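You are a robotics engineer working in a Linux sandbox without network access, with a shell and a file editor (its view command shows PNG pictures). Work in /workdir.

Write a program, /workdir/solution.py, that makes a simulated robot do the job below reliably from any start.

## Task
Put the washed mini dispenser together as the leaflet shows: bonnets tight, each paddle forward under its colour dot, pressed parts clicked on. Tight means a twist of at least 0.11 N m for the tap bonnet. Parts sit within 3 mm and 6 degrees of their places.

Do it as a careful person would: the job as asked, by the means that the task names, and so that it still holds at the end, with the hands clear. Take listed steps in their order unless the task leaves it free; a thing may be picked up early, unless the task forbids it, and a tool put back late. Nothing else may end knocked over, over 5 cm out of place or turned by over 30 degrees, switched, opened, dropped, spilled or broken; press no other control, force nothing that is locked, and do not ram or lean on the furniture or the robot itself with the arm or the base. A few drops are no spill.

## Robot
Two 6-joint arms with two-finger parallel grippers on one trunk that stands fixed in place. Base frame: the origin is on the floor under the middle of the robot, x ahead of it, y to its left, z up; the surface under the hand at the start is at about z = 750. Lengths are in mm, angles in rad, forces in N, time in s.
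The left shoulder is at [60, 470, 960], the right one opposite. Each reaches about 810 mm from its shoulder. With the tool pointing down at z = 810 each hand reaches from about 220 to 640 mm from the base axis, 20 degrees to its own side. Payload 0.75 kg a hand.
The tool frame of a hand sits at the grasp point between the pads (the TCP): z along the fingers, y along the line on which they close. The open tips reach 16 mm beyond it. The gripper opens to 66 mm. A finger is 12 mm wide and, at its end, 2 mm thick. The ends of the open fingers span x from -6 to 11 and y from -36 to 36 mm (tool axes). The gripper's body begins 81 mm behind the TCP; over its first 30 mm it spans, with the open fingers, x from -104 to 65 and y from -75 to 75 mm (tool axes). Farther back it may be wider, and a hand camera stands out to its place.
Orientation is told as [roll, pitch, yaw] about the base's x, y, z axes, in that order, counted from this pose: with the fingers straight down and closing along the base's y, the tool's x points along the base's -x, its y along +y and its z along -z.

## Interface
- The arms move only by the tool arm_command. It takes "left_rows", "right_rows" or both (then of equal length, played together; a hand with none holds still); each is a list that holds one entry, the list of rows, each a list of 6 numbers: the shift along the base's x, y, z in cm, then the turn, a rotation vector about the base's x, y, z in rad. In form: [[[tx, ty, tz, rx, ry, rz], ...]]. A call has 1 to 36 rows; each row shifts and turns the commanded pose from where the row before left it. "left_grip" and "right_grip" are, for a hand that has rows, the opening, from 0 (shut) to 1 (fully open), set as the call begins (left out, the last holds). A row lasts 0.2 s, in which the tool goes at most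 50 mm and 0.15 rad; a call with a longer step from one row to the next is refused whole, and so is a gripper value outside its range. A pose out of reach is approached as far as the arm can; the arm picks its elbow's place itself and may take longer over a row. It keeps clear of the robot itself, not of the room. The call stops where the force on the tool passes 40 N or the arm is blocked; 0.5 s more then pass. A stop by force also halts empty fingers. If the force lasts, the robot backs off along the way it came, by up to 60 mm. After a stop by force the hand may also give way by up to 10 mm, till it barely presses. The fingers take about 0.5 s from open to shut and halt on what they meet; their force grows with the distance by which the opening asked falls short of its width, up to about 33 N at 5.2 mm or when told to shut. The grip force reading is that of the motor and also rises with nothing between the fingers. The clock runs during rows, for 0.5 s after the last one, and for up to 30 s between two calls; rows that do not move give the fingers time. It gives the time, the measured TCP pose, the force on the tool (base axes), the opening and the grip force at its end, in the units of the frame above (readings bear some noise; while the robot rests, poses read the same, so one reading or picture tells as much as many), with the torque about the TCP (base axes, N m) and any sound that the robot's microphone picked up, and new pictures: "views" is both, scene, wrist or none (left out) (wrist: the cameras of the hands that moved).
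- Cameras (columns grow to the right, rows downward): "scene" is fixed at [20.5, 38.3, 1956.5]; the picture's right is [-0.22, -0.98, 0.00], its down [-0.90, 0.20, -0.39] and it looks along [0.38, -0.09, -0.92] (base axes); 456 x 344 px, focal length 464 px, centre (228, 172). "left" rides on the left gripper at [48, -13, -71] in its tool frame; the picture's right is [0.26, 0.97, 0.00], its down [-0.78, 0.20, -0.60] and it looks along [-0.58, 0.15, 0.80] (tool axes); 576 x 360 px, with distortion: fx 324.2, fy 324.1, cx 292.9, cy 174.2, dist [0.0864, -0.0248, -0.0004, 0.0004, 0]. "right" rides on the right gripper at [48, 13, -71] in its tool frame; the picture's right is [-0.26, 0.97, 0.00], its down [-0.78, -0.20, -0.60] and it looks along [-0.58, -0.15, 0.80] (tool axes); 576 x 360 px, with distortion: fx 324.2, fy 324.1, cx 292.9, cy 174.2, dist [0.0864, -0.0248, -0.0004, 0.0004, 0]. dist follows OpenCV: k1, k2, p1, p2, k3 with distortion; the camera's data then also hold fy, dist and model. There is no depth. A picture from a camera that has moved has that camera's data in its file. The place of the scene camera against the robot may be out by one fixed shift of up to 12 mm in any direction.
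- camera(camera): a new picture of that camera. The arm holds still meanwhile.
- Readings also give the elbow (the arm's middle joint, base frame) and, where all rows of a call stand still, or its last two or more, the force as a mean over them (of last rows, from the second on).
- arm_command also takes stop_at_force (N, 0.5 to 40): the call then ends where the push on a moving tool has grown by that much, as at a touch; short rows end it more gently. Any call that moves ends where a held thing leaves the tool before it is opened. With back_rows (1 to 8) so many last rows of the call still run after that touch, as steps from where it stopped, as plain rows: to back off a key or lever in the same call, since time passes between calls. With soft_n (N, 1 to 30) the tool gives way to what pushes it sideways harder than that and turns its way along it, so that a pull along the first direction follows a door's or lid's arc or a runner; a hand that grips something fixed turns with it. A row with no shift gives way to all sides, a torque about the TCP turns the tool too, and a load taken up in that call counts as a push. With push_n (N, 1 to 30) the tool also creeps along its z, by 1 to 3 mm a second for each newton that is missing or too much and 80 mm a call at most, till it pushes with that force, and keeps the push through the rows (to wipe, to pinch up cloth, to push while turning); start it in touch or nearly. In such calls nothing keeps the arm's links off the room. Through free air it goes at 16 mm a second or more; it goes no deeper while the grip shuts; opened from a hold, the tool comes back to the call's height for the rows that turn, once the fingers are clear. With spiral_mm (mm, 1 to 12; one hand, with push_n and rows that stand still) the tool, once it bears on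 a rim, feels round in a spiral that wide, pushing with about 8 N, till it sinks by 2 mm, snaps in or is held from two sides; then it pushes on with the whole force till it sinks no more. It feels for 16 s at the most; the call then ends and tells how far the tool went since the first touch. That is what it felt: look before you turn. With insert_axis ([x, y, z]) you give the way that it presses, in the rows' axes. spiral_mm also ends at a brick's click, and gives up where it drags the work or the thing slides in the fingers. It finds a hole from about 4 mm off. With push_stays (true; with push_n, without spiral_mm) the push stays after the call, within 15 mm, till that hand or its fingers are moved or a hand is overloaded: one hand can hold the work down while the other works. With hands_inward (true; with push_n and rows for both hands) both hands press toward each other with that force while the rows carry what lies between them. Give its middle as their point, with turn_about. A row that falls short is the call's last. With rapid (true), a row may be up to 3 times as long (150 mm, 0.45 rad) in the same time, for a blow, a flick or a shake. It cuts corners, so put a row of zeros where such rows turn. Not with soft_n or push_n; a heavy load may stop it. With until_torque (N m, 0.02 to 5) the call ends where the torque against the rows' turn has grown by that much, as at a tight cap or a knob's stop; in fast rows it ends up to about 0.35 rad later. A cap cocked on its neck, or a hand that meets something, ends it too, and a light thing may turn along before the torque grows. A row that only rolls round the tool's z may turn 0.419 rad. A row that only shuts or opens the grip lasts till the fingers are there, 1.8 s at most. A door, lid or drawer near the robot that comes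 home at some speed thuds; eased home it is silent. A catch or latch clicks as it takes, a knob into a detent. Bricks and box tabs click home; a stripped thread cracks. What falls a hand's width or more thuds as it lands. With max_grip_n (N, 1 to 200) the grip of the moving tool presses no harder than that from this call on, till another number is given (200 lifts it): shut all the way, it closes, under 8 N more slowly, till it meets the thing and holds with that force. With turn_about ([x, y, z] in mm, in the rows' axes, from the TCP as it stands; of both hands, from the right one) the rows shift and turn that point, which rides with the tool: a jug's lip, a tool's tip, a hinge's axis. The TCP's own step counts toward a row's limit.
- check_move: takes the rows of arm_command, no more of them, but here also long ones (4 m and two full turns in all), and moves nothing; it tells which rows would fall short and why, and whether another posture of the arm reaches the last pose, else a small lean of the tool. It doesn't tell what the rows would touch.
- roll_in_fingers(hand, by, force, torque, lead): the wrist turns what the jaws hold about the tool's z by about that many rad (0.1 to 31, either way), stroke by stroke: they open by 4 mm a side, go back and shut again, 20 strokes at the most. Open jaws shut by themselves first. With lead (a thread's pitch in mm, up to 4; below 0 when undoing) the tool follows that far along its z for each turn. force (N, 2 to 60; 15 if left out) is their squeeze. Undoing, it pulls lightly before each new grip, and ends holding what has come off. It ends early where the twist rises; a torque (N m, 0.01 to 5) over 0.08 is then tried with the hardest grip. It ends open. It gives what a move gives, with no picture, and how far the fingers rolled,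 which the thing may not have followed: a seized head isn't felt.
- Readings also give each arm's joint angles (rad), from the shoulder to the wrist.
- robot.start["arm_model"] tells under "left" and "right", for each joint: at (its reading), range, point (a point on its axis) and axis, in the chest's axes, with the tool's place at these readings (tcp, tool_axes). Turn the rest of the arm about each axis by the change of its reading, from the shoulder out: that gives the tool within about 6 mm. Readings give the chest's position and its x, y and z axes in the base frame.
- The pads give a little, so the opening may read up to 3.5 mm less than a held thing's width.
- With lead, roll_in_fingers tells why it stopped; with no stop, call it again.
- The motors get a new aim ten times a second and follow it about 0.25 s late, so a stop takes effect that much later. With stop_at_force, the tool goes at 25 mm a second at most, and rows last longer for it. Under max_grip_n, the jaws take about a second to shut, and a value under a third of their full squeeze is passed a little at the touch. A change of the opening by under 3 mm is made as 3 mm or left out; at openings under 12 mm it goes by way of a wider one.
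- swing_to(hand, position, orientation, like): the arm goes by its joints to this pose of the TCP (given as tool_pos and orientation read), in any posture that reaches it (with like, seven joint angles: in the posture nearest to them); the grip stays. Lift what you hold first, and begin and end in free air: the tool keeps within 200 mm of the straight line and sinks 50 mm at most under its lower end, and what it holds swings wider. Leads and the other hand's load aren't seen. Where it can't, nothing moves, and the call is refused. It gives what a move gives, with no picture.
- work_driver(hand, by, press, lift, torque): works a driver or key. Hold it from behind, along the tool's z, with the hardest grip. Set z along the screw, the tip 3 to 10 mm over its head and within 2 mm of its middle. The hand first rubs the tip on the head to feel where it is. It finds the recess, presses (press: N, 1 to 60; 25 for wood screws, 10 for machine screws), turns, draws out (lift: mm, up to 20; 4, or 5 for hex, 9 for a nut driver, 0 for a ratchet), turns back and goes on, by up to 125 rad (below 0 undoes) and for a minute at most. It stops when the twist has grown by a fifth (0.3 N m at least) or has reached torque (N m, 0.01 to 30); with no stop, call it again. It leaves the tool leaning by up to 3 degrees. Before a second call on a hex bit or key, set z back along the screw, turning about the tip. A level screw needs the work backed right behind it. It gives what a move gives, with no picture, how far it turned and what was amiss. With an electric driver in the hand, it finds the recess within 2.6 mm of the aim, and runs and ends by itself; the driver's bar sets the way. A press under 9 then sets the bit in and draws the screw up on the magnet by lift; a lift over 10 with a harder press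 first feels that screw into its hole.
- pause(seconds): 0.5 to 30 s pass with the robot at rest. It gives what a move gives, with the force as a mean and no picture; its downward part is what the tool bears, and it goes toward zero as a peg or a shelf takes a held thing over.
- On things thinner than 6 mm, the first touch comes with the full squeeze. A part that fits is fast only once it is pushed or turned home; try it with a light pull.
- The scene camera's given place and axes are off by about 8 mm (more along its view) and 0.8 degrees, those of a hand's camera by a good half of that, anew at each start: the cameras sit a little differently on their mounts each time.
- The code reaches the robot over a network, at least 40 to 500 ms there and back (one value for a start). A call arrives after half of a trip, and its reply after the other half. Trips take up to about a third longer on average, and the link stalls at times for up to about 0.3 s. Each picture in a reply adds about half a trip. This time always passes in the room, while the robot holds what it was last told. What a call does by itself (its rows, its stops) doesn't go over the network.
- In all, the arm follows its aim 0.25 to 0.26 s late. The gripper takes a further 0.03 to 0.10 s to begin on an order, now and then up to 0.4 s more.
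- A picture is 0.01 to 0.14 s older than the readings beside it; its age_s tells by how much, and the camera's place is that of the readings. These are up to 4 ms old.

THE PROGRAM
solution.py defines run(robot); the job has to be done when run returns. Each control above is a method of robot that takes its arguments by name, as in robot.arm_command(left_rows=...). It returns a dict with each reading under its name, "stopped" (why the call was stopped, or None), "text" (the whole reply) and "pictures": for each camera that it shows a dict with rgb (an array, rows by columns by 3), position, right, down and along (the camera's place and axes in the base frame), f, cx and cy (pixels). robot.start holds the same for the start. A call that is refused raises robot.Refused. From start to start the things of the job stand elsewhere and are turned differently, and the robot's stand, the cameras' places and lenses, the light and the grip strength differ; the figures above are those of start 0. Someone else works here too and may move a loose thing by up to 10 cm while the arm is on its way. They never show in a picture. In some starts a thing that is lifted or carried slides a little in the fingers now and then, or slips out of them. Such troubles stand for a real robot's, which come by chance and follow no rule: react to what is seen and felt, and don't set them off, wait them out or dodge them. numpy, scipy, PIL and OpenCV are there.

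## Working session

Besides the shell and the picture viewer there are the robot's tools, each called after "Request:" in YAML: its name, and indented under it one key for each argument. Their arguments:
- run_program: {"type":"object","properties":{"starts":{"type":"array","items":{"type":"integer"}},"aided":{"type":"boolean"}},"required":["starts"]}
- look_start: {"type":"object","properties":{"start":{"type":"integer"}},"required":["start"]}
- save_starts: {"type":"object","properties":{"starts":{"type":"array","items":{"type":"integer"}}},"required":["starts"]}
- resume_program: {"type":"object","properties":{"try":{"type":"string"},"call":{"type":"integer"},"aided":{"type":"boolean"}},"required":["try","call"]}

Start 0 reads:
t: 0.0
left_tool_pos: [289.2, 21.7, 1058.5]
left_orientation: [0.012, 0.005, -0.002]
left_contact_force: [0.5, -0.3, -0.3]
left_torque: [-0.01, -0.02, 0.04]
left_gripper_width: 66.0
left_grip_force: 0.1
left_joint angles: [1.098, 0.6, 0.0, 0.686, 0.0, 1.871, 1.094]
left_elbow: [159.0, 275.0, 1174.1]
right_tool_pos: [309.0, -282.7, 1172.7]
right_orientation: [-0.005, 0.007, 0.0]
right_contact_force: [-0.7, -0.1, -0.5]
right_torque: [-0.01, -0.02, -0.03]
right_gripper_width: 66.0
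right_grip_force: 0.1
right_joint angles: [0.646, -0.086, 0.0, 1.288, 0.002, 1.95, 0.644]
right_elbow: [86.7, -449.9, 1263.9]
chest position: [0.1, -0.0, 960.1]
chest axes: [[1.0, 0.0, 0.0], [0.0, 1.0, 0.0], [0.0, 0.0, 1.0]]
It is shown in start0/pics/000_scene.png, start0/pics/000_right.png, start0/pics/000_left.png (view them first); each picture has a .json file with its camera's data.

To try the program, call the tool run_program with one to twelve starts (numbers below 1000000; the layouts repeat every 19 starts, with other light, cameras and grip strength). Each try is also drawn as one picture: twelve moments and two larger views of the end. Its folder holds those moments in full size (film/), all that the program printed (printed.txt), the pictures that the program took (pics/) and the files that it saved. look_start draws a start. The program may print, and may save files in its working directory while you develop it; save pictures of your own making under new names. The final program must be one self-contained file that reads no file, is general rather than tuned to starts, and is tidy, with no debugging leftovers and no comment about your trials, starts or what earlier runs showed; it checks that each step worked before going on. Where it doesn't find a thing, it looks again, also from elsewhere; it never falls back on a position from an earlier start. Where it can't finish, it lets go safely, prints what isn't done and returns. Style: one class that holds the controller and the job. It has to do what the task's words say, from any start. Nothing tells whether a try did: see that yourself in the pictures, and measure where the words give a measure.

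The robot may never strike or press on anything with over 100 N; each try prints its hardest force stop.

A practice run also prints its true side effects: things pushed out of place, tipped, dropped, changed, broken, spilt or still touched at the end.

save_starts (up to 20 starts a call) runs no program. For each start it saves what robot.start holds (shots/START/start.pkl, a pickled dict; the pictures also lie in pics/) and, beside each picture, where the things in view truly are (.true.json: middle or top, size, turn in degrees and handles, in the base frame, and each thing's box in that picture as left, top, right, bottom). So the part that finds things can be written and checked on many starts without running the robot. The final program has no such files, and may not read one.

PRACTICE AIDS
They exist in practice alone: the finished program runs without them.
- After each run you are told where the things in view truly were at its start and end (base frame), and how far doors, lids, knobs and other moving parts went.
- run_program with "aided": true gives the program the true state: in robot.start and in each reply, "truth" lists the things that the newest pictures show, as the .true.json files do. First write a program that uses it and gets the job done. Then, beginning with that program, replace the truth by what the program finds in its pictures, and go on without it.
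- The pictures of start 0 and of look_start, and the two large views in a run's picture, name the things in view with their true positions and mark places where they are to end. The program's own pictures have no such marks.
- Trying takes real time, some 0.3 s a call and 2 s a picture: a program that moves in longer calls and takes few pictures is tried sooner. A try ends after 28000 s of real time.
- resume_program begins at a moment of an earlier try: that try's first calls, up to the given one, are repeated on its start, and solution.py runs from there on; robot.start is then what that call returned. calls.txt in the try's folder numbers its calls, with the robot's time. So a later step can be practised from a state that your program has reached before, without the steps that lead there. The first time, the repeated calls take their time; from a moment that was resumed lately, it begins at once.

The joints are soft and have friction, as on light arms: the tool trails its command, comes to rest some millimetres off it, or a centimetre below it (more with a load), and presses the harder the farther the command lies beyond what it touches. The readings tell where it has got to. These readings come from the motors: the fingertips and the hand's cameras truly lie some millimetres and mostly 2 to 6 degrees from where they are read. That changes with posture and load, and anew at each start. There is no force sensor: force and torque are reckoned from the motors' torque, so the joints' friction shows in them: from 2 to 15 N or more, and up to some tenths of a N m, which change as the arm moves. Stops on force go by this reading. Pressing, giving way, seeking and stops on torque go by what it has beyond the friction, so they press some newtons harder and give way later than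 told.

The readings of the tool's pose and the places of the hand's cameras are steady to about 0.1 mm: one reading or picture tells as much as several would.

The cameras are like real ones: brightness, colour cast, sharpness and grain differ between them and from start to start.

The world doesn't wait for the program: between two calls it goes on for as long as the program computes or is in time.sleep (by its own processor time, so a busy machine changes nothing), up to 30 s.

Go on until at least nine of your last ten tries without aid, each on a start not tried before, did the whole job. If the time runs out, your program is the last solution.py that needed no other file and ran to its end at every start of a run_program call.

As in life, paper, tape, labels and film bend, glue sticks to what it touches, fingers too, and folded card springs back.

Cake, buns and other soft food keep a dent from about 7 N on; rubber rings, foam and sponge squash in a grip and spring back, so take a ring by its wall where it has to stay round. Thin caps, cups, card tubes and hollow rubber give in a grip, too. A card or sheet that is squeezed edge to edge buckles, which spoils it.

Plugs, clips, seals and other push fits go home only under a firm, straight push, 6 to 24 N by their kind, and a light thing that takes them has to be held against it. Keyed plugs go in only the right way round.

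```bash
cd /workdir; ls -laR . | head -50; cat start0/pics/*.json; nproc; free -g; python3 -V; pip list 2>/dev/null
```

```text
.:
total 16
drwxr-xr-x  4 agent agent 4096 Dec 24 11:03 .
drwxr-xr-x 22 root  root  4096 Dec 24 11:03 ..
drwxr-xr-x  2 agent agent 4096 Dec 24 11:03 pics
drwxr-xr-x  3 agent agent 4096 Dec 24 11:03 start0

./pics:
total 8
drwxr-xr-x 2 agent agent 4096 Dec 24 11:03 .
drwxr-xr-x 4 agent agent 4096 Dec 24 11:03 ..

./start0:
total 12
drwxr-xr-x 3 agent agent 4096 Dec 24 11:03 .
drwxr-xr-x 4 agent agent 4096 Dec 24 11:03 ..
drwxr-xr-x 2 agent agent 4096 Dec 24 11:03 pics

./start0/pics:
total 784
drwxr-xr-x 2 agent agent   4096 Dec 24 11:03 .
drwxr-xr-x 3 agent agent   4096 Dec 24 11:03 ..
-rw-r--r-- 1 agent agent    273 Jan  1  1970 000_left.json
-rw-r--r-- 1 agent agent 257933 Jan  1  1970 000_left.png
-rw-r--r-- 1 agent agent    277 Jan  1  1970 000_right.json
-rw-r--r-- 1 agent agent 268514 Jan  1  1970 000_right.png
-rw-r--r-- 1 agent agent    195 Jan  1  1970 000_scene.json
-rw-r--r-- 1 agent agent 250617 Jan  1  1970 000_scene.png
{"position": [241.7, 7.8, 1130.4], "right": [-0.2529, 0.9673, 0.0142], "down": [0.7805, 0.1953, 0.5938], "along": [0.5717, 0.1612, -0.8045], "f": 324.2, "cx": 292.9, "cy": 174.2, "fy": 324.1, "dist": [0.0864, -0.0248, -0.0004, 0.0004, 0], "model": "radial", "age_s": 0.052}{"position": [262.0, -269.7, 1244.1], "right": [0.2559, 0.9667, -0.0073], "down": [0.7813, -0.2024, 0.5905], "along": [0.5693, -0.1568, -0.807], "f": 324.2, "cx": 292.9, "cy": 174.2, "fy": 324.1, "dist": [0.0864, -0.0248, -0.0004, 0.0004, 0], "model": "radial", "age_s": 0.028}{"position": [20.5, 38.3, 1956.5], "right": [-0.2209, -0.9753, 0.0], "down": [-0.8977, 0.2033, -0.3909], "along": [0.3813, -0.0864, -0.9204], "f": 464.2, "cx": 228.0, "cy": 172.0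, "age_s": 0.058}2
               total        used        free      shared  buff/cache   available
Mem:               3           0           3           0           0           3
Swap:              0           0           0
Python 3.13.15
```

View /workdir/start0/pics/000_scene.png

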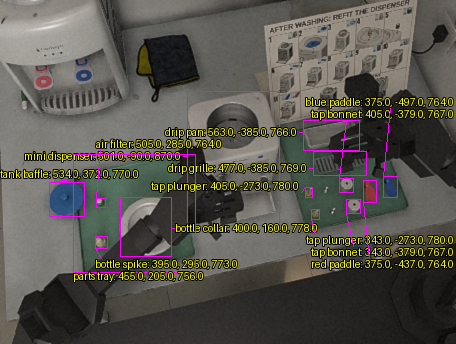

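View /workdir/start0/pics/000_right.png

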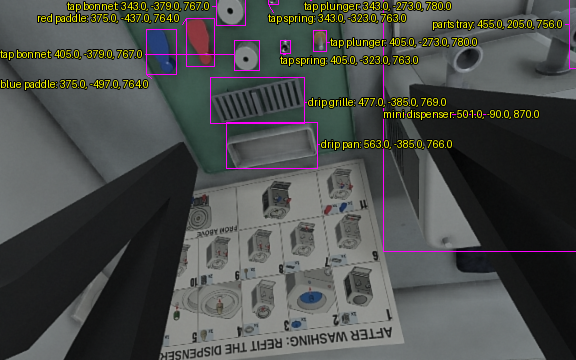

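View /workdir/start0/pics/000_left.png

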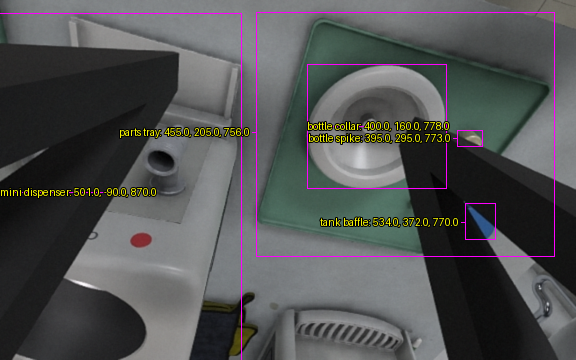

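Request:
save_starts:
  starts: [0,1,2,3,4,5,6,7,8,9,10,11,12,13,14,15,16,17,18]

```text
shots/0: start.pkl, pics/000_scene.true.json, pics/000_right.true.json, pics/000_left.true.json
shots/1: start.pkl, pics/000_scene.true.json, pics/000_right.true.json, pics/000_left.true.json
shots/2: start.pkl, pics/000_scene.true.json, pics/000_right.true.json, pics/000_left.true.json
shots/3: start.pkl, pics/000_scene.true.json, pics/000_right.true.json, pics/000_left.true.json
shots/4: start.pkl, pics/000_scene.true.json, pics/000_right.true.json, pics/000_left.true.json
shots/5: start.pkl, pics/000_scene.true.json, pics/000_right.true.json, pics/000_left.true.json
shots/6: start.pkl, pics/000_scene.true.json, pics/000_right.true.json, pics/000_left.true.json
shots/7: start.pkl, pics/000_scene.true.json, pics/000_right.true.json, pics/000_left.true.json
shots/8: start.pkl, pics/000_scene.true.json, pics/000_right.true.json, pics/000_left.true.json
shots/9: start.pkl, pics/000_scene.true.json, pics/000_right.true.json, pics/000_left.true.json
shots/10: start.pkl, pics/000_scene.true.json, pics/000_right.true.json, pics/000_left.true.json
shots/11: start.pkl, pics/000_scene.true.json, pics/000_right.true.json, pics/000_left.true.json
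shots/12: start.pkl, pics/000_scene.true.json, pics/000_right.true.json, pics/000_left.true.json
shots/13: start.pkl, pics/000_scene.true.json, pics/000_right.true.json, pics/000_left.true.json
shots/14: start.pkl, pics/000_scene.true.json, pics/000_right.true.json, pics/000_left.true.json
shots/15: start.pkl, pics/000_scene.true.json, pics/000_right.true.json, pics/000_left.true.json
shots/16: start.pkl, pics/000_scene.true.json, pics/000_right.true.json, pics/000_left.true.json
shots/17: start.pkl, pics/000_scene.true.json, pics/000_right.true.json, pics/000_left.true.json
shots/18: start.pkl, pics/000_scene.true.json, pics/000_right.true.json, pics/000_left.true.json
```

Request:
look_start:
  start: 1

```text
t: 0.0
left_tool_pos: [395.5, 469.4, 1036.4]
left_orientation: [0.002, 0.011, 0.002]
left_contact_force: [0.5, 0.0, -0.2]
left_torque: [-0.02, 0.01, -0.01]
left_gripper_width: 65.9
left_grip_force: 0.1
left_joint angles: [0.002, -0.068, 0.0, 1.73, -0.002, 1.491, 0.002]
left_elbow: [98.8, 469.7, 1263.1]
right_tool_pos: [308.9, -335.6, 1150.1]
right_orientation: [-0.002, 0.007, 0.002]
right_contact_force: [0.1, -0.5, 1.5]
right_torque: [0.0, -0.02, 0.0]
right_gripper_width: 65.9
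right_grip_force: 0.1
right_joint angles: [0.494, -0.208, 0.0, 1.494, 0.003, 1.864, 0.49]
right_elbow: [57.1, -471.9, 1266.0]
chest position: [0.2, 0.0, 960.1]
chest axes: [[1.0, 0.0, 0.0], [0.0, 1.0, 0.0], [0.0, 0.0, 1.0]]
pictures: runs/002_start1/pics/000_scene.png, runs/002_start1/pics/000_right.png, runs/002_start1/pics/000_left.png
```

```bash
cd /workdir; mkdir -p tmp; python3 -c "
from PIL import Image
for k in range(2):
    im=Image.new('RGB',(456*4,344*3))
    for i in range(12):
        s=k*12+i
        if s<19: im.paste(Image.open(f'shots/{s}/pics/000_scene.png'),(456*(i%4),344*(i//4)))
    im.save(f'tmp/sc{k}.png')
"
```

```text
(no output)
```

View /workdir/tmp/sc0.png

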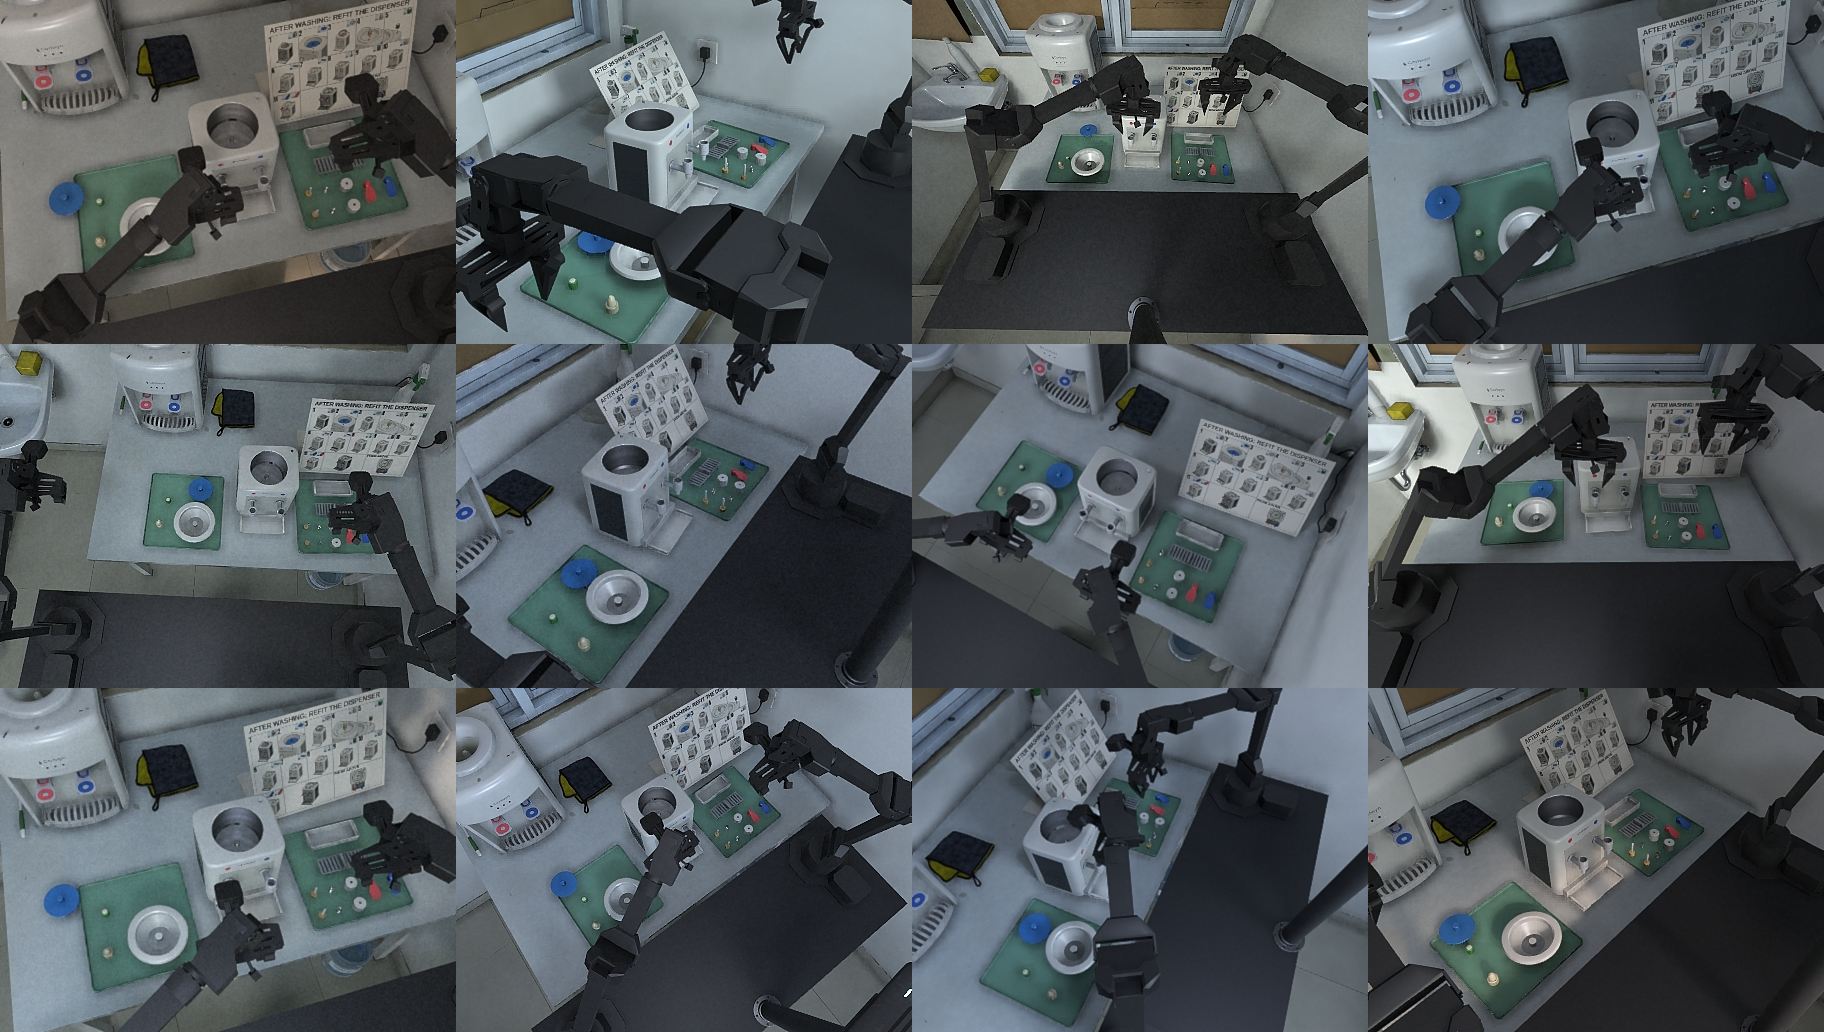

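```bash
cd /workdir; python3 -c "
import json,pickle
import numpy as np
from collections import defaultdict
D=defaultdict(list)
for s in range(19):
    th={}
    for c in ['scene','left','right']:
        for t in json.load(open(f'shots/{s}/pics/000_{c}.true.json'))['things']:
            th[(t['name'],tuple(t['centre']))]=t
    for k,t in sorted(th.items()):
        D[t['name']].append((s,t['centre'],t['yaw'],t['tilt'],t['size'],t['foot_top_z'],[k for k in t if k not in ('name','centre','yaw','tilt','size','foot_top_z','box')]))
for n in D:
    print(n)
    for r in D[n]: print('  ',*r)
for s in range(19):
    d=pickle.load(open(f'shots/{s}/start.pkl','rb'))
    print(s,d['left_tool_pos'],d['right_tool_pos'],d['pictures']['scene']['position'],d['pictures']['scene']['f'],d['pictures']['left']['f'],d['pictures']['right']['f'],d['pictures']['left']['rgb'].shape,d['pictures']['scene']['rgb'].shape,d['text'].split('chest position')[1][:30].split('\n')[0], d['arm_model']['left']['point'][1])
"
```

```text
Traceback (most recent call last):
  File "<string>", line 12, in <module>
    D[t['name']].append((s,t['centre'],t['yaw'],t['tilt'],t['size'],t['foot_top_z'],[k for k in t if k not in ('name','centre','yaw','tilt','size','foot_top_z','box')]))
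                                       ~^^^^^^^
KeyError: 'yaw'
```

View /workdir/tmp/sc1.png

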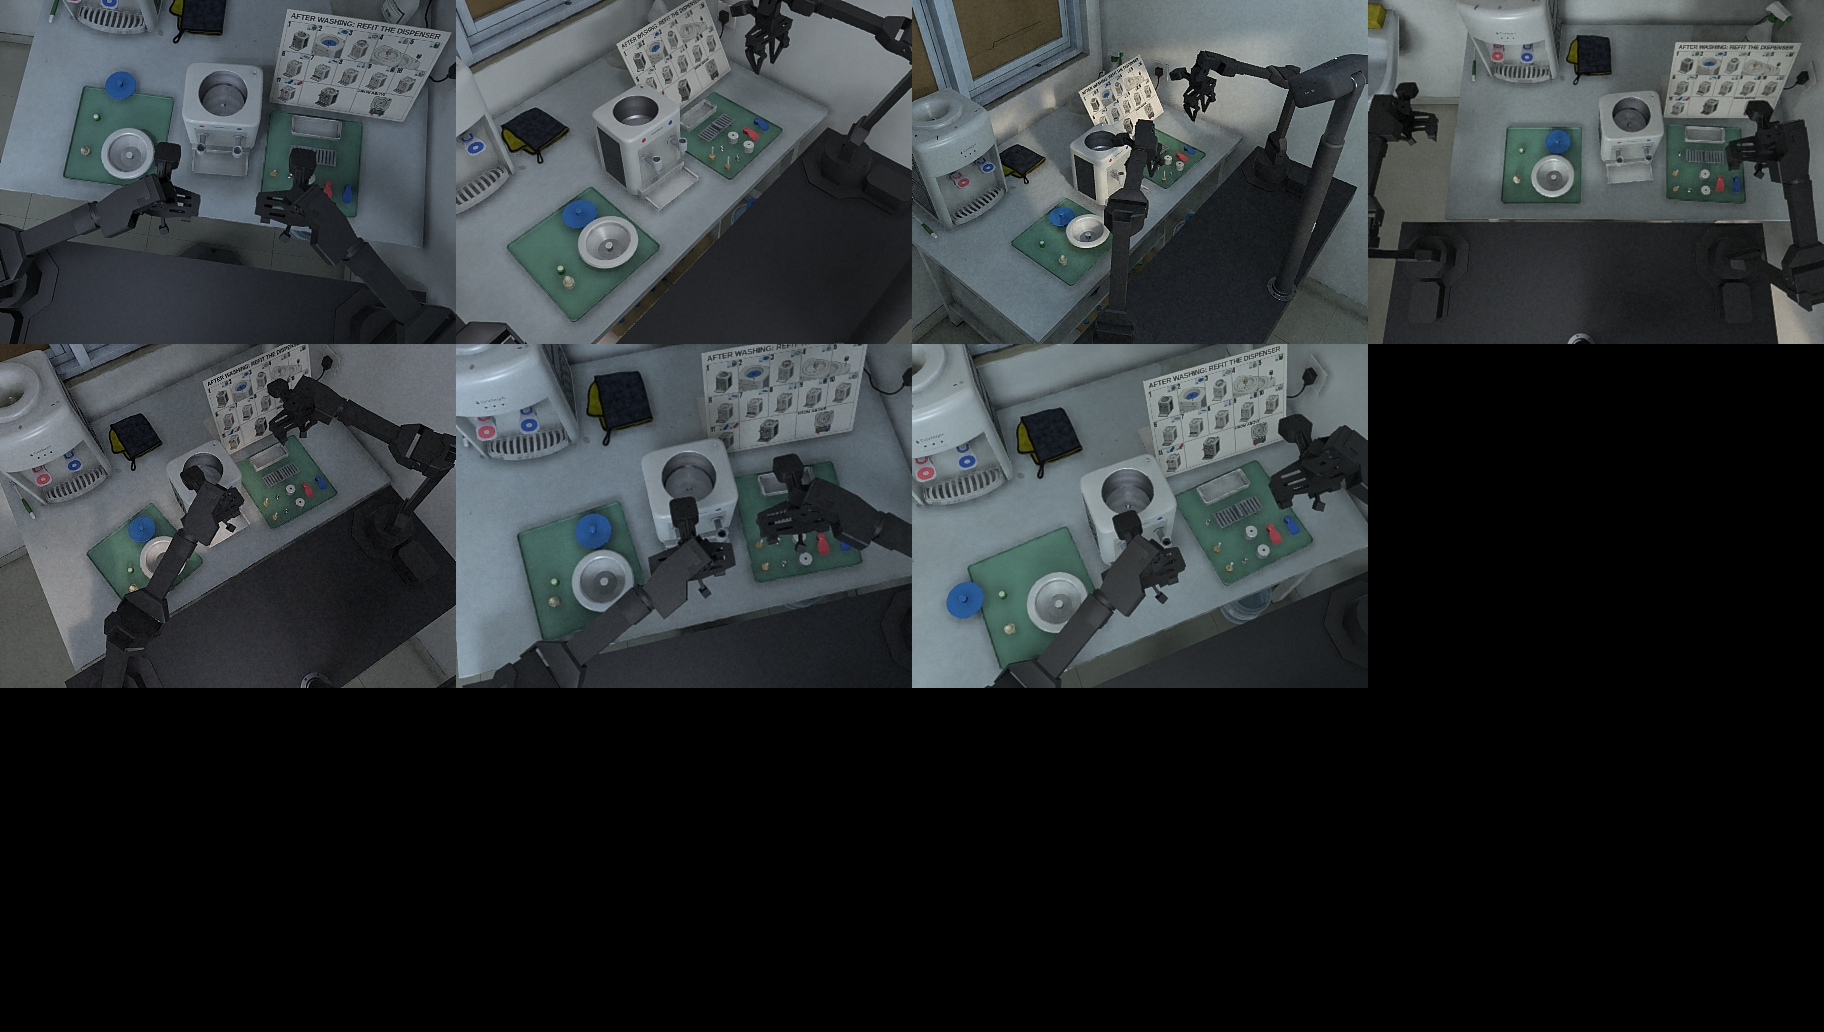

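```bash
cd /workdir; python3 -c "
import json,pickle
import numpy as np
from collections import defaultdict
D=defaultdict(list)
for s in range(19):
    th={}
    for c in ['scene','left','right']:
        for t in json.load(open(f'shots/{s}/pics/000_{c}.true.json'))['things']:
            th[(t['name'],tuple(t.get('centre',[])))]=t
    for k,t in sorted(th.items()):
        D[t['name']].append((s,[int(v) for v in t.get('centre',[])],t.get('yaw'),t.get('tilt'),{k:t[k] for k in t if k not in ('name','centre','yaw','tilt','size','foot_top_z','box')} or ''))
for n in D:
    print(n)
    print(' | '.join(' '.join(map(str,r)) for r in D[n]))
for s in range(19):
    d=pickle.load(open(f'shots/{s}/start.pkl','rb'))
    print(s,d['left_tool_pos'],d['right_tool_pos'],d['pictures']['scene']['position'],d['pictures']['scene']['f'],d['pictures']['left']['f'],d['pictures']['right']['f'],d['pictures']['left']['rgb'].shape[:2],d['pictures']['scene']['rgb'].shape[:2],d['text'].split('chest position')[1][:30].split('\n')[0], d['arm_model']['left']['point'][1])
"
```

```text
air filter
0 [505, 285, 764] -90.0 0  | 1 [561, 234, 764] -89.0 0  | 2 [386, 373, 764] -31.0 0  | 3 [401, 386, 764] -128.0 0  | 4 [542, 219, 764] 162.0 0  | 5 [455, 235, 764] -90.0 0  | 6 [605, 335, 764] -90.0 0  | 7 [446, 318, 764] 133.0 0  | 8 [555, 385, 764] -90.0 0  | 9 [444, 279, 764] -177.0 0  | 10 [443, 373, 764] -27.0 0  | 11 [452, 289, 764] -90.0 0  | 12 [555, 385, 764] -90.0 0  | 13 [443, 236, 764] 82.0 0  | 14 [555, 285, 764] -90.0 0  | 15 [455, 235, 764] -90.0 0  | 16 [394, 315, 764] -3.0 0  | 17 [382, 383, 764] -136.0 0  | 18 [485, 334, 764] 102.0 0 
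blue paddle
0 [375, -497, 764] -90.0 0  | 1 [425, -553, 764] -94.0 0  | 2 [330, -390, 764] -94.0 0  | 3 [325, -397, 764] -90.0 0  | 4 [439, -536, 764] -88.0 0  | 5 [325, -547, 764] -90.0 0  | 6 [489, -449, 764] -87.0 0  | 7 [328, -445, 764] -93.0 0  | 8 [425, -397, 764] -90.0 0  | 9 [342, -487, 764] -88.0 0  | 10 [328, -398, 764] -89.0 0  | 11 [332, -485, 764] -92.0 0  | 12 [425, -397, 764] -90.0 0  | 13 [375, -547, 764] -90.0 0  | 14 [431, -481, 764] -93.0 0  | 15 [329, -560, 764] -93.0 0  | 16 [328, -436, 764] -91.0 0  | 17 [326, -381, 764] -92.0 0  | 18 [380, -468, 764] -85.0 0 
bottle collar
0 [400, 160, 778] -90.0 0  | 1 [459, 107, 778] -89.0 0  | 2 [350, 260, 778] -90.0 0  | 3 [350, 260, 778] -90.0 0  | 4 [451, 107, 778] -91.0 0  | 5 [350, 110, 778] -90.0 0  | 6 [500, 210, 778] -90.0 0  | 7 [387, 209, 778] -86.0 0  | 8 [450, 260, 778] -90.0 0  | 9 [349, 159, 778] -89.0 0  | 10 [350, 260, 778] -90.0 0  | 11 [348, 163, 778] -90.0 0  | 12 [450, 260, 778] -90.0 0  | 13 [400, 110, 778] -92.0 0  | 14 [450, 160, 778] -90.0 0  | 15 [350, 110, 778] -90.0 0  | 16 [365, 201, 778] -79.0 0  | 17 [353, 257, 778] -83.0 0  | 18 [406, 205, 778] -87.0 0 
bottle spike
0 [395, 295, 773] -90.0 0  | 1 [451, 242, 773] -89.0 0  | 2 [345, 395, 773] -90.0 0  | 3 [345, 395, 773] -90.0 0  | 4 [447, 243, 773] -91.0 0  | 5 [345, 245, 773] -90.0 0  | 6 [495, 345, 773] -90.0 0  | 7 [373, 343, 773] -86.0 0  | 8 [445, 395, 773] -90.0 0  | 9 [342, 294, 773] -89.0 0  | 10 [345, 395, 773] -90.0 0  | 11 [342, 298, 773] -90.0 0  | 12 [445, 395, 773] -90.0 0  | 13 [401, 245, 773] -92.0 0  | 14 [445, 295, 773] -90.0 0  | 15 [345, 245, 773] -90.0 0  | 16 [334, 332, 773] -79.0 0  | 17 [333, 390, 773] -83.0 0  | 18 [393, 339, 773] -87.0 0 
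drip grille
0 [477, -385, 769] -90.0 0  | 1 [533, -447, 769] -94.0 0  | 2 [439, -285, 769] -94.0 0  | 3 [427, -285, 769] -90.0 0  | 4 [536, -421, 769] -88.0 0  | 5 [427, -435, 769] -90.0 0  | 6 [584, -332, 769] -87.0 0  | 7 [434, -338, 769] -93.0 0  | 8 [527, -285, 769] -90.0 0  | 9 [439, -371, 769] -88.0 0  | 10 [427, -283, 769] -89.0 0  | 11 [437, -377, 769] -92.0 0  | 12 [527, -285, 769] -90.0 0  | 13 [477, -435, 769] -90.0 0  | 14 [538, -374, 769] -93.0 0  | 15 [436, -453, 769] -93.0 0  | 16 [433, -327, 769] -91.0 0  | 17 [432, -273, 769] -92.0 0  | 18 [473, -348, 769] -85.0 0 
drip pan
0 [563, -385, 766] -90.0 0  | 1 [619, -453, 766] -94.0 0  | 2 [525, -291, 766] -94.0 0  | 3 [513, -285, 766] -90.0 0  | 4 [622, -418, 766] -88.0 0  | 5 [513, -435, 766] -90.0 0  | 6 [670, -327, 766] -87.0 0  | 7 [520, -342, 766] -93.0 0  | 8 [613, -285, 766] -90.0 0  | 9 [525, -368, 766] -88.0 0  | 10 [513, -281, 766] -89.0 0  | 11 [523, -379, 766] -92.0 0  | 12 [613, -285, 766] -90.0 0  | 13 [563, -435, 766] -90.0 0  | 14 [624, -379, 766] -93.0 0  | 15 [522, -458, 766] -93.0 0  | 16 [518, -329, 766] -91.0 0  | 17 [518, -277, 766] -92.0 0  | 18 [559, -341, 766] -85.0 0 
mini dispenser
0 [501, -90, 870] -90.0 0  | 1 [564, -151, 870] -86.0 0  | 2 [471, 5, 870] -92.0 0  | 3 [466, -3, 870] -94.0 0  | 4 [554, -144, 870] -89.0 0  | 5 [468, -156, 870] -84.0 0  | 6 [600, -40, 870] -90.0 0  | 7 [459, -53, 870] -87.0 0  | 8 [551, 10, 870] -90.0 0  | 9 [464, -97, 870] -91.0 0  | 10 [459, 1, 870] -86.0 0  | 11 [451, -90, 870] -90.0 0  | 12 [557, -5, 870] -87.0 0  | 13 [510, -156, 870] -93.0 0  | 14 [550, -90, 870] -90.0 0  | 15 [463, -161, 870] -85.0 0  | 16 [451, -40, 870] -90.0 0  | 17 [466, 1, 870] -89.0 0  | 18 [500, -40, 870] -90.0 0 
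parts tray
0 [455, 205, 756] -90.0 0  | 1 [513, 153, 756] -89.0 0  | 2 [405, 305, 756] -90.0 0  | 2 [417, -284, 756] -94.0 0  | 3 [405, -285, 756] -90.0 0  | 4 [515, -422, 756] -88.0 0  | 6 [555, 255, 756] -90.0 0  | 7 [412, -337, 756] -93.0 0  | 7 [439, 257, 756] -86.0 0  | 8 [505, -285, 756] -90.0 0  | 9 [404, 205, 756] -89.0 0  | 10 [405, -284, 756] -89.0 0  | 11 [415, -376, 756] -92.0 0  | 12 [505, -285, 756] -90.0 0  | 13 [455, -435, 756] -90.0 0  | 14 [505, 205, 756] -90.0 0  | 16 [410, 255, 756] -79.0 0  | 16 [411, -326, 756] -91.0 0  | 17 [410, -272, 756] -92.0 0  | 18 [451, -350, 756] -85.0 0  | 18 [458, 253, 756] -87.0 0 
red paddle
0 [375, -437, 764] -90.0 0  | 1 [428, -493, 764] -94.0 0  | 2 [334, -330, 764] -94.0 0  | 3 [325, -337, 764] -90.0 0  | 4 [437, -476, 764] -88.0 0  | 5 [325, -487, 764] -90.0 0  | 6 [486, -390, 764] -87.0 0  | 7 [330, -385, 764] -93.0 0  | 8 [425, -337, 764] -90.0 0  | 9 [339, -427, 764] -88.0 0  | 10 [327, -338, 764] -89.0 0  | 11 [334, -425, 764] -92.0 0  | 12 [425, -337, 764] -90.0 0  | 13 [375, -487, 764] -90.0 0  | 14 [434, -421, 764] -93.0 0  | 15 [332, -500, 764] -93.0 0  | 16 [329, -376, 764] -91.0 0  | 17 [328, -321, 764] -92.0 0  | 18 [375, -408, 764] -85.0 0 
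tank baffle
0 [534, 372, 770] 73.0 3  | 1 [600, 100, 771] -89.0 0  | 2 [579, 303, 770] 89.0 3  | 3 [510, 465, 770] 167.0 3  | 4 [591, 96, 771] -91.0 0  | 5 [490, 100, 771] -90.0 0  | 6 [640, 200, 771] -90.0 0  | 7 [527, 208, 771] -86.0 0  | 8 [622, 494, 767] 179.0 0  | 9 [535, 309, 771] -58.0 0  | 10 [490, 250, 771] -90.0 0  | 11 [526, 277, 771] 0.0 0  | 12 [667, 331, 770] 59.0 4  | 13 [540, 94, 771] -92.0 0  | 14 [590, 150, 771] -90.0 0  | 15 [490, 100, 771] -90.0 0  | 16 [504, 218, 771] -79.0 0  | 17 [494, 263, 771] -83.0 0  | 18 [507, 427, 770] 90.0 3 
tap bonnet
0 [343, -379, 767] -90.0 0  | 0 [405, -379, 767] -90.0 0  | 1 [400, -433, 767] -94.0 0  | 1 [462, -437, 767] -94.0 0  | 2 [306, -270, 767] -94.0 0  | 2 [367, -274, 767] -94.0 0  | 3 [293, -279, 767] -90.0 0  | 3 [355, -279, 767] -90.0 0  | 4 [402, -420, 767] -88.0 0  | 4 [464, -417, 767] -88.0 0  | 5 [293, -429, 767] -90.0 0  | 5 [355, -429, 767] -90.0 0  | 6 [450, -334, 767] -87.0 0  | 6 [512, -330, 767] -87.0 0  | 7 [301, -326, 767] -93.0 0  | 7 [363, -329, 767] -93.0 0  | 8 [393, -279, 767] -90.0 0  | 8 [455, -279, 767] -90.0 0  | 9 [305, -371, 767] -88.0 0  | 9 [367, -368, 767] -88.0 0  | 10 [293, -280, 767] -89.0 0  | 10 [355, -279, 767] -89.0 0  | 11 [303, -366, 767] -92.0 0  | 11 [365, -368, 767] -92.0 0  | 12 [393, -279, 767] -90.0 0  | 12 [455, -279, 767] -90.0 0  | 13 [343, -429, 767] -90.0 0  | 13 [405, -429, 767] -90.0 0  | 14 [405, -362, 767] -93.0 0  | 14 [467, -365, 767] -93.0 0  | 15 [303, -441, 767] -93.0 0  | 15 [364, -444, 767] -93.0 0  | 16 [299, -318, 767] -91.0 0  | 16 [361, -319, 767] -91.0 0  | 17 [298, -262, 767] -92.0 0  | 17 [360, -265, 767] -92.0 0  | 18 [339, -353, 767] -85.0 0  | 18 [401, -348, 767] -85.0 0 
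tap plunger
0 [343, -273, 780] -90.0 0  | 0 [405, -273, 780] -90.0 0  | 1 [407, -327, 780] -94.0 0  | 1 [468, -331, 780] -94.0 0  | 2 [375, -169, 780] -94.0 0  | 3 [293, -173, 780] -90.0 0  | 3 [355, -173, 780] -90.0 0  | 4 [399, -314, 780] -88.0 0  | 4 [461, -311, 780] -88.0 0  | 5 [293, -323, 780] -90.0 0  | 5 [355, -323, 780] -90.0 0  | 6 [444, -228, 780] -87.0 0  | 6 [506, -224, 780] -87.0 0  | 7 [306, -220, 780] -93.0 0  | 7 [367, -223, 780] -93.0 0  | 8 [393, -173, 780] -90.0 0  | 8 [455, -173, 780] -90.0 0  | 9 [301, -265, 780] -88.0 0  | 9 [363, -262, 780] -88.0 0  | 10 [291, -174, 780] -89.0 0  | 10 [353, -173, 780] -89.0 0  | 11 [307, -261, 780] -92.0 0  | 11 [369, -262, 780] -92.0 0  | 12 [393, -173, 780] -90.0 0  | 12 [455, -173, 780] -90.0 0  | 13 [343, -323, 780] -90.0 0  | 13 [405, -323, 780] -90.0 0  | 14 [410, -256, 780] -93.0 0  | 14 [472, -259, 780] -93.0 0  | 15 [308, -335, 780] -93.0 0  | 15 [370, -338, 780] -93.0 0  | 17 [302, -156, 780] -92.0 0  | 17 [364, -159, 780] -92.0 0  | 18 [330, -247, 780] -85.0 0  | 18 [392, -242, 780] -85.0 0 
tap spring
0 [343, -323, 763] -90.0 0  | 0 [405, -323, 763] -90.0 0  | 1 [403, -377, 763] -94.0 0  | 1 [479, -364, 763] 99.0 0  | 2 [371, -219, 763] -94.0 0  | 3 [293, -223, 763] -90.0 0  | 3 [355, -223, 763] -90.0 0  | 4 [400, -364, 763] -88.0 0  | 4 [462, -361, 763] -88.0 0  | 5 [293, -373, 763] -90.0 0  | 5 [355, -373, 763] -90.0 0  | 6 [447, -278, 763] -87.0 0  | 6 [557, -242, 763] 171.0 0  | 7 [365, -273, 763] -93.0 0  | 8 [393, -223, 763] -90.0 0  | 8 [455, -223, 763] -90.0 0  | 9 [303, -315, 763] -88.0 0  | 9 [365, -312, 763] -88.0 0  | 10 [292, -224, 763] -89.0 0  | 10 [354, -223, 763] -89.0 0  | 11 [367, -312, 763] -92.0 0  | 12 [393, -223, 763] -90.0 0  | 12 [455, -223, 763] -90.0 0  | 13 [343, -373, 763]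 -90.0 0  | 13 [405, -373, 763] -90.0 0  | 14 [408, -306, 763] -93.0 0  | 14 [470, -300, 763] -55.0 0  | 15 [305, -385, 763] -93.0 0  | 15 [447, -361, 763] -158.0 0  | 17 [300, -206, 763] -92.0 0  | 17 [362, -209, 763] -92.0 0  | 18 [475, -254, 763] 56.0 0 
leaflet
2 [724, -312, 883] -91.0 0  | 16 [704, -403, 883] -91.0 0 
red hot water paddle
5 [754, 301, 950] None None {'handles': [[737.0, 301.0, 948.0]], 'moves': 'turns', 'axis': [-0.04, -1.0, 0.0], 'pivot': [784.0, 299.0, 958.0], 'now': -0.0, 'shut_open': [0.0, 20.0]} | 11 [754, 351, 950] None None {'handles': [[737.0, 351.0, 948.0]], 'moves': 'turns', 'axis': [-0.04, -1.0, 0.0], 'pivot': [784.0, 349.0, 958.0], 'now': -0.0, 'shut_open': [0.0, 20.0]} | 15 [754, 301, 950] None None {'handles': [[737.0, 301.0, 948.0]], 'moves': 'turns', 'axis': [-0.04, -1.0, 0.0], 'pivot': [784.0, 299.0, 958.0], 'now': -0.0, 'shut_open': [0.0, 20.0]}
0 [289.2, 21.7, 1058.5] [309.0, -282.7, 1172.7] [  20.5   38.3 1956.5] 464.2 324.2 324.2 (360, 576) (344, 456) : [0.1, -0.0, 960.1] [60.0, 470.0, 0.0]
1 [395.5, 469.4, 1036.4] [308.9, -335.6, 1150.1] [  -8.2  733.2 1534.8] 472.6 324.2 324.2 (360, 576) (344, 456) : [0.2, 0.0, 960.1] [60.0, 470.0, 0.0]
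2 [286.9, 42.9, 1059.2] [380.4, -244.3, 1060.1] [-124.9    2.1 1474.3] 177.3 324.2 324.2 (360, 576) (344, 456) : [-0.2, -0.1, 960.0] [60.0, 470.0, 0.0]
3 [277.4, 86.9, 1059.3] [308.2, -175.3, 1060.2] [  10.4  155.6 1960.9] 468.2 324.2 324.2 (360, 576) (344, 456) : [-0.1, -0.1, 960.0] [60.0, 470.0, 0.0]
4 [396.7, 470.3, 1122.3] [347.6, -338.8, 1126.9] [  96.8  -28.8 2007.6] 338.6 324.2 324.2 (360, 576) (344, 456) : [0.1, -0.1, 960.0] [60.0, 470.0, 0.0]
5 [395.7, 470.9, 1036.5] [263.1, -326.0, 1176.2] [-119.9  519.1 1742.5] 442.4 324.2 324.2 (360, 576) (344, 456) : [-0.2, -0.1, 959.9] [60.0, 470.0, 0.0]
6 [280.2, 74.8, 1059.7] [270.9, -228.1, 1150.6] [  94.4 -399.2 2244.3] 472.6 324.2 324.2 (360, 576) (344, 456) : [0.0, 0.0, 960.0] [60.0, 470.0, 0.0]
7 [290.3, 4.5, 1058.5] [349.0, -307.4, 1111.6] [-120.4   -2.1 1479. ] 236.9 324.2 324.2 (360, 576) (344, 456) : [0.2, 0.1, 959.9] [60.0, 470.0, 0.0]
8 [271.6, 103.0, 1060.1] [351.8, -225.9, 1061.2] [  63.7  178.7 1942.1] 455.9 324.2 324.2 (360, 576) (344, 456) : [0.1, -0.1, 960.1] [60.0, 470.0, 0.0]
9 [290.1, 5.1, 1057.9] [274.3, -315.9, 1180.2] [  55.1  145.2 1924.7] 329.0 324.2 324.2 (360, 576) (344, 456) : [-0.1, 0.1, 959.9] [60.0, 470.0, 0.0]
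10 [280.0, 74.7, 1059.3] [311.3, -169.3, 1060.6] [  69.8  479.5 1786.3] 348.7 324.2 324.2 (360, 576) (344, 456) : [-0.0, -0.1, 959.9] [60.0, 470.0, 0.0]
11 [396.8, 469.7, 1131.4] [310.1, -355.3, 1136.2] [-173.9  459.  1745.8] 421.9 324.2 324.2 (360, 576) (344, 456) : [-0.1, 0.0, 960.0] [60.0, 470.0, 0.0]
12 [280.7, 73.6, 1058.9] [302.0, -185.4, 1084.1] [ 199.   -72.5 1922.8] 395.3 324.2 324.2 (360, 576) (344, 456) : [-0.0, 0.0, 960.0] [60.0, 470.0, 0.0]
13 [396.8, 470.4, 1099.0] [323.5, -413.0, 1102.6] [-142.8  434.6 1778.5] 441.2 324.2 324.2 (360, 576) (344, 456) : [0.1, -0.1, 960.0] [60.0, 470.0, 0.0]
14 [284.8, 54.5, 1059.0] [269.1, -231.2, 1162.2] [-376.7  957.5 2064.5] 472.6 324.2 324.2 (360, 576) (344, 456) : [-0.1, 0.1, 960.0] [60.0, 470.0, 0.0]
15 [395.8, 469.9, 1036.7] [267.5, -409.4, 1182.5] [  17.2  -44.  2022.6] 352.1 324.2 324.2 (360, 576) (344, 456) : [-0.0, 0.0, 959.8] [60.0, 470.0, 0.0]
16 [287.7, 39.1, 1088.0] [410.8, -297.2, 1061.0] [  26.6  147.4 1891. ] 334.1 324.2 324.2 (360, 576) (344, 456) : [-0.2, 0.1, 960.1] [60.0, 470.0, 0.0]
17 [284.5, 58.1, 1059.4] [315.8, -159.7, 1060.7] [ 127.3   97.5 1928.1] 455.3 324.2 324.2 (360, 576) (344, 456) : [-0.1, 0.2, 960.0] [60.0, 470.0, 0.0]
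18 [289.7, 26.6, 1058.4] [318.4, -312.9, 1149.4] [  38.8  136.1 1953.2] 462.6 324.2 324.2 (360, 576) (344, 456) : [0.0, 0.1, 960.0] [60.0, 470.0, 0.0]
```

```bash
cd /workdir; grep -h -o '{"name": "leaflet"[^}]*}' shots/*/pics/*.true.json | head; cat > solution.py <<'EOF'
import numpy as np, pickle
from scipy.spatial.transform import Rotation as Rot
R0=np.diag([-1.,1,-1])
def rpy(o): return Rot.from_euler('xyz',o).as_matrix()@R0
class C:
    def __init__(s,robot):
        s.r=robot; s.last=robot.start; s.n=0
    def pose(s,h):
        return np.array(s.last[h+'_tool_pos']), rpy(s.last[h+'_orientation'])
    def go(s,h,p,R,**kw):
        p0,R0_=s.pose(h)
        d=np.array(p)-p0; w=Rot.from_matrix(R@R0_.T).as_rotvec()
        n=int(max(1,np.ceil(np.linalg.norm(d)/35),np.ceil(np.linalg.norm(w)/0.12)))
        rows=[list(d/n/10)+list(w/n)]*n+[[0]*6]*2
        s.last=s.r.arm_command(**{h+'_rows':[rows]},**kw)
        p1,R1=s.pose(h)
        print(h,'go',np.round(p,1),'err',np.round(p1-p,1),np.round(Rot.from_matrix(R1@R.T).as_rotvec(),3),s.last['stopped'],s.last[h+'_contact_force'],s.last[h+'_joint angles'])
    def look(s,h,target,dist,elev,az=0):
        pic=s.r.start['pictures'][h]; p0=np.array(s.r.start[h+'_tool_pos']); R=rpy(s.r.start[h+'_orientation'])
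        c=R.T@(pic['position']-p0); A=R.T@np.array([pic['right'],pic['down'],pic['along']]).T
        # aim the ray through the upper middle of the picture
        ray=A@np.array([0,0.1,1.]); ray/=np.linalg.norm(ray)
        d=np.array([np.cos(elev)*np.cos(az),np.cos(elev)*np.sin(az),-np.sin(elev)])
        rd=R0@ray
        pitch=np.arcsin(-rd[2])-elev
        Rt=Rot.from_euler('z',az).as_matrix()@Rot.from_euler('y',-pitch).as_matrix()@Rot.from_euler('z',-np.arctan2(rd[1],rd[0])).as_matrix()@R0
        cam=np.array(target)-dist*d
        s.go(h,cam-Rt@c,Rt)
        return s.r.camera(camera=h)
def run(robot):
    c=C(robot)
    print(robot.start.keys())
    L=np.array([754,-453,883.])
    c.go('right',[330,-420,1080],R0)
    print(c.last['text'])
    r=c.look('right',L,300,0.6)
    print(r['text']); print(r.keys())
    for dz,dx in ((60,25),(0,0),(-60,-25)):
        for dy in (-100,0,100):
            c.look('right',L+[dx,dy,dz],170,0.6)
EOF
```

```text
{"name": "leaflet", "centre": [704.0, -403.0, 883.0], "size": [420.0, 193.0, 265.0], "yaw": -91.0, "tilt": 0, "foot_top_z": [750.0, 1015.0]}
{"name": "leaflet", "centre": [704.0, -403.0, 883.0], "size": [420.0, 193.0, 265.0], "yaw": -91.0, "tilt": 0, "foot_top_z": [750.0, 1015.0], "box": [125, 137, 502, 366]}
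{"name": "leaflet", "centre": [704.0, -403.0, 883.0], "size": [420.0, 193.0, 265.0], "yaw": -91.0, "tilt": 0, "foot_top_z": [750.0, 1015.0], "box": [202, 0, 311, 111]}
{"name": "leaflet", "centre": [724.0, -312.0, 883.0], "size": [420.0, 193.0, 265.0], "yaw": -91.0, "tilt": 0, "foot_top_z": [750.0, 1015.0], "box": [-20, 222, 123, 369]}
{"name": "leaflet", "centre": [724.0, -312.0, 883.0], "size": [420.0, 193.0, 265.0], "yaw": -91.0, "tilt": 0, "foot_top_z": [750.0, 1015.0], "box": [164, 160, 515, 366]}
{"name": "leaflet", "centre": [724.0, -312.0, 883.0], "size": [420.0, 193.0, 265.0], "yaw": -91.0, "tilt": 0, "foot_top_z": [750.0, 1015.0], "box": [251, 64, 338, 127]}
```

Request:
run_program:
  starts: [0]
  aided: true

```text
start 0: the program ran to its end; ended at 19 s after 21 calls; force stops 0; side effects: none; picture: runs/003_start0/film.png
truly, at the start (base frame, mm): mini dispenser middle [501.0, -90.0, 870.0], turned -90.0 degrees; bottle collar middle [400.0, 160.0, 778.0], turned -90.0 degrees; tap plunger middle [343.0, -273.0, 780.0], turned -90.0 degrees; tap spring middle [343.0, -323.0, 763.0], turned -90.0 degrees; tap plunger middle [405.0, -273.0, 780.0], turned -90.0 degrees; tap spring middle [405.0, -323.0, 763.0], turned -90.0 degrees; drip pan middle [563.0, -385.0, 766.0], turned -90.0 degrees; drip grille middle [477.0, -385.0, 769.0], turned -90.0 degrees; tank baffle middle [534.0, 372.0, 770.0], turned 73.0 degrees; bottle spike middle [395.0, 295.0, 773.0], turned -90.0 degrees; air filter middle [505.0, 285.0, 764.0], turned -90.0 degrees; tap bonnet middle [343.0, -379.0, 767.0], turned -90.0 degrees; red paddle middle [375.0, -437.0, 764.0], turned -90.0 degrees; tap bonnet middle [405.0, -379.0, 767.0], turned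 -90.0 degrees; blue paddle middle [375.0, -497.0, 764.0], turned -90.0 degrees; parts tray middle [455.0, 205.0, 756.0], turned -90.0 degrees
truly, at the end (base frame, mm): mini dispenser middle [501.0, -90.0, 870.0], turned -90.0 degrees; bottle collar middle [400.0, 160.0, 778.0], turned -90.0 degrees; tap plunger middle [343.0, -273.0, 780.0], turned -90.0 degrees; tap plunger middle [405.0, -273.0, 780.0], turned -90.0 degrees; drip pan middle [563.0, -385.0, 766.0], turned -90.0 degrees; drip grille middle [477.0, -385.0, 769.0], turned -90.0 degrees; tank baffle middle [534.0, 372.0, 770.0], turned 73.0 degrees; bottle spike middle [395.0, 295.0, 773.0], turned -90.0 degrees; air filter middle [505.0, 285.0, 764.0], turned -90.0 degrees; tap bonnet middle [343.0, -379.0, 767.0], turned -90.0 degrees; red paddle middle [375.0, -437.0, 764.0], turned -90.0 degrees; tap bonnet middle [405.0, -379.0, 767.0], turned -90.0 degrees; blue paddle middle [375.0, -497.0, 764.0], turned -90.0 degrees; leaflet middle [735.0, -439.0, 883.0], turned -88.0 degrees; parts tray middle [455.0, -385.0, 756.0], turned -90.0 degrees; dispenser plug middle [720.0, -725.0, 930.0], turned 180.0 degrees
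 2.2 -1. ] [0.005 0.018 0.001] None [8.4, 3.2, 4.6] [0.185, -0.262, 0.0, 1.789, 0.009, 1.632, 0.183]
t: 2.0
left_tool_pos: [289.1, 21.7, 1058.2]
left_orientation: [0.014, 0.005, -0.003]
left_contact_force: [3.6, -5.7, 3.2]
left_mean force: [3.44, -6.59, 4.06]
left_torque: [0.12, 0.12, 0.0]
left_gripper_width: 66.0
left_grip_force: 0.0
left_joint angles: [1.098, 0.6, 0.0, 0.686, 0.0, 1.871, 1.094]
left_elbow: [159.0, 275.0, 1174.1]
right_tool_pos: [331.2, -417.8, 1079.0]
right_orientation: [0.005, 0.018, 0.001]
right_contact_force: [8.4, 3.2, 4.6]
right_mean force: [8.13, 2.07, 4.54]
right_torque: [-0.09, 0.18, -0.03]
right_gripper_width: 66.0
right_grip_force: 0.1
right_joint angles: [0.185, -0.262, 0.0, 1.789, 0.009, 1.632, 0.183]
right_elbow: [40.1, -473.9, 1265.0]
right joints allow a turn about the tool's z of: [2.793, -3.142]
chest position: [0.1, -0.0, 960.1]
chest axes: [[1.0, 0.0, 0.0], [0.0, 1.0, 0.0], [0.0, 0.0, 1.0]]
right go [ 570.7 -453.   994.6] err [-8.1 -1.2 -2.1] [ 0.011 -0.003  0.003] None [-11.1, -0.1, -3.3] [0.03, 0.346, 0.0, 1.342, 0.005, 1.215, -0.234]
taken
dict_keys(['stopped', 'text', 'taken', 'truth', 'pictures'])
right go [ 703.  -553.   981.2] err [-34.2  25.5  -5.1] [0.006 0.01  0.002] None [-5.5, 0.5, -0.1] [-0.103, 0.977, 0.0, 0.279, 0.03, 1.663, -0.36]
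right go [ 703.  -453.   981.2] err [-30.8 -74.7   5. ] [ 0.002 -0.022  0.002] None [0.3, -0.3, 3.1] [-0.103, 0.979, 0.0, 0.246, 0.03, 1.662, -0.36]
right go [ 703.  -353.   981.2] err [ -30.7 -155.6   -0.3] [ 0.004 -0.007  0.001] None [-7.2, 0.9, -0.4] [-0.07, 0.979, 0.0, 0.264, 0.021, 1.66, -0.326]
right go [ 678.  -553.   921.2] err [-3.3  2.3 -2.5] [-0.003  0.01  -0.004] None [-19.7, 2.8, -2.2] [-0.14, 0.934, 0.0, 0.56, 0.028, 1.424, -0.394]
right go [ 678.  -453.   921.2] err [ -0.4  -1.8 -16.3] [0.001 0.017 0.004] None [2.7, 0.1, -1.2] [0.026, 0.923, 0.0, 0.628, -0.003, 1.375, -0.239]
right go [ 678.  -353.   921.2] err [ 2.3  2.  19.3] [ 0.001 -0.037 -0.002] None [-4.6, -1.4, 1.5] [0.206, 1.016, 0.0, 0.333, -0.054, 1.527, -0.058]
right go [ 653.  -553.   861.2] err [ -3.8   1.4 -15.1] [0.003 0.033 0.001] None [14.3, -2.0, -0.3] [-0.148, 0.846, 0.0, 0.969, 0.037, 1.129, -0.422]
right go [ 653.  -453.   861.2] err [-1.1 -4.  -9.1] [-0.005  0.017 -0.   ] None [12.8, -0.2, -2.2] [0.026, 0.813, 0.0, 1.012, -0.012, 1.1, -0.23]
right go [ 653.  -353.   861.2] err [ 3.   0.9 23.7] [-0.004 -0.036 -0.001] None [-17.4, -4.6, -1.3] [0.215, 0.815, 0.0, 0.906, -0.066, 1.159, -0.024]
```

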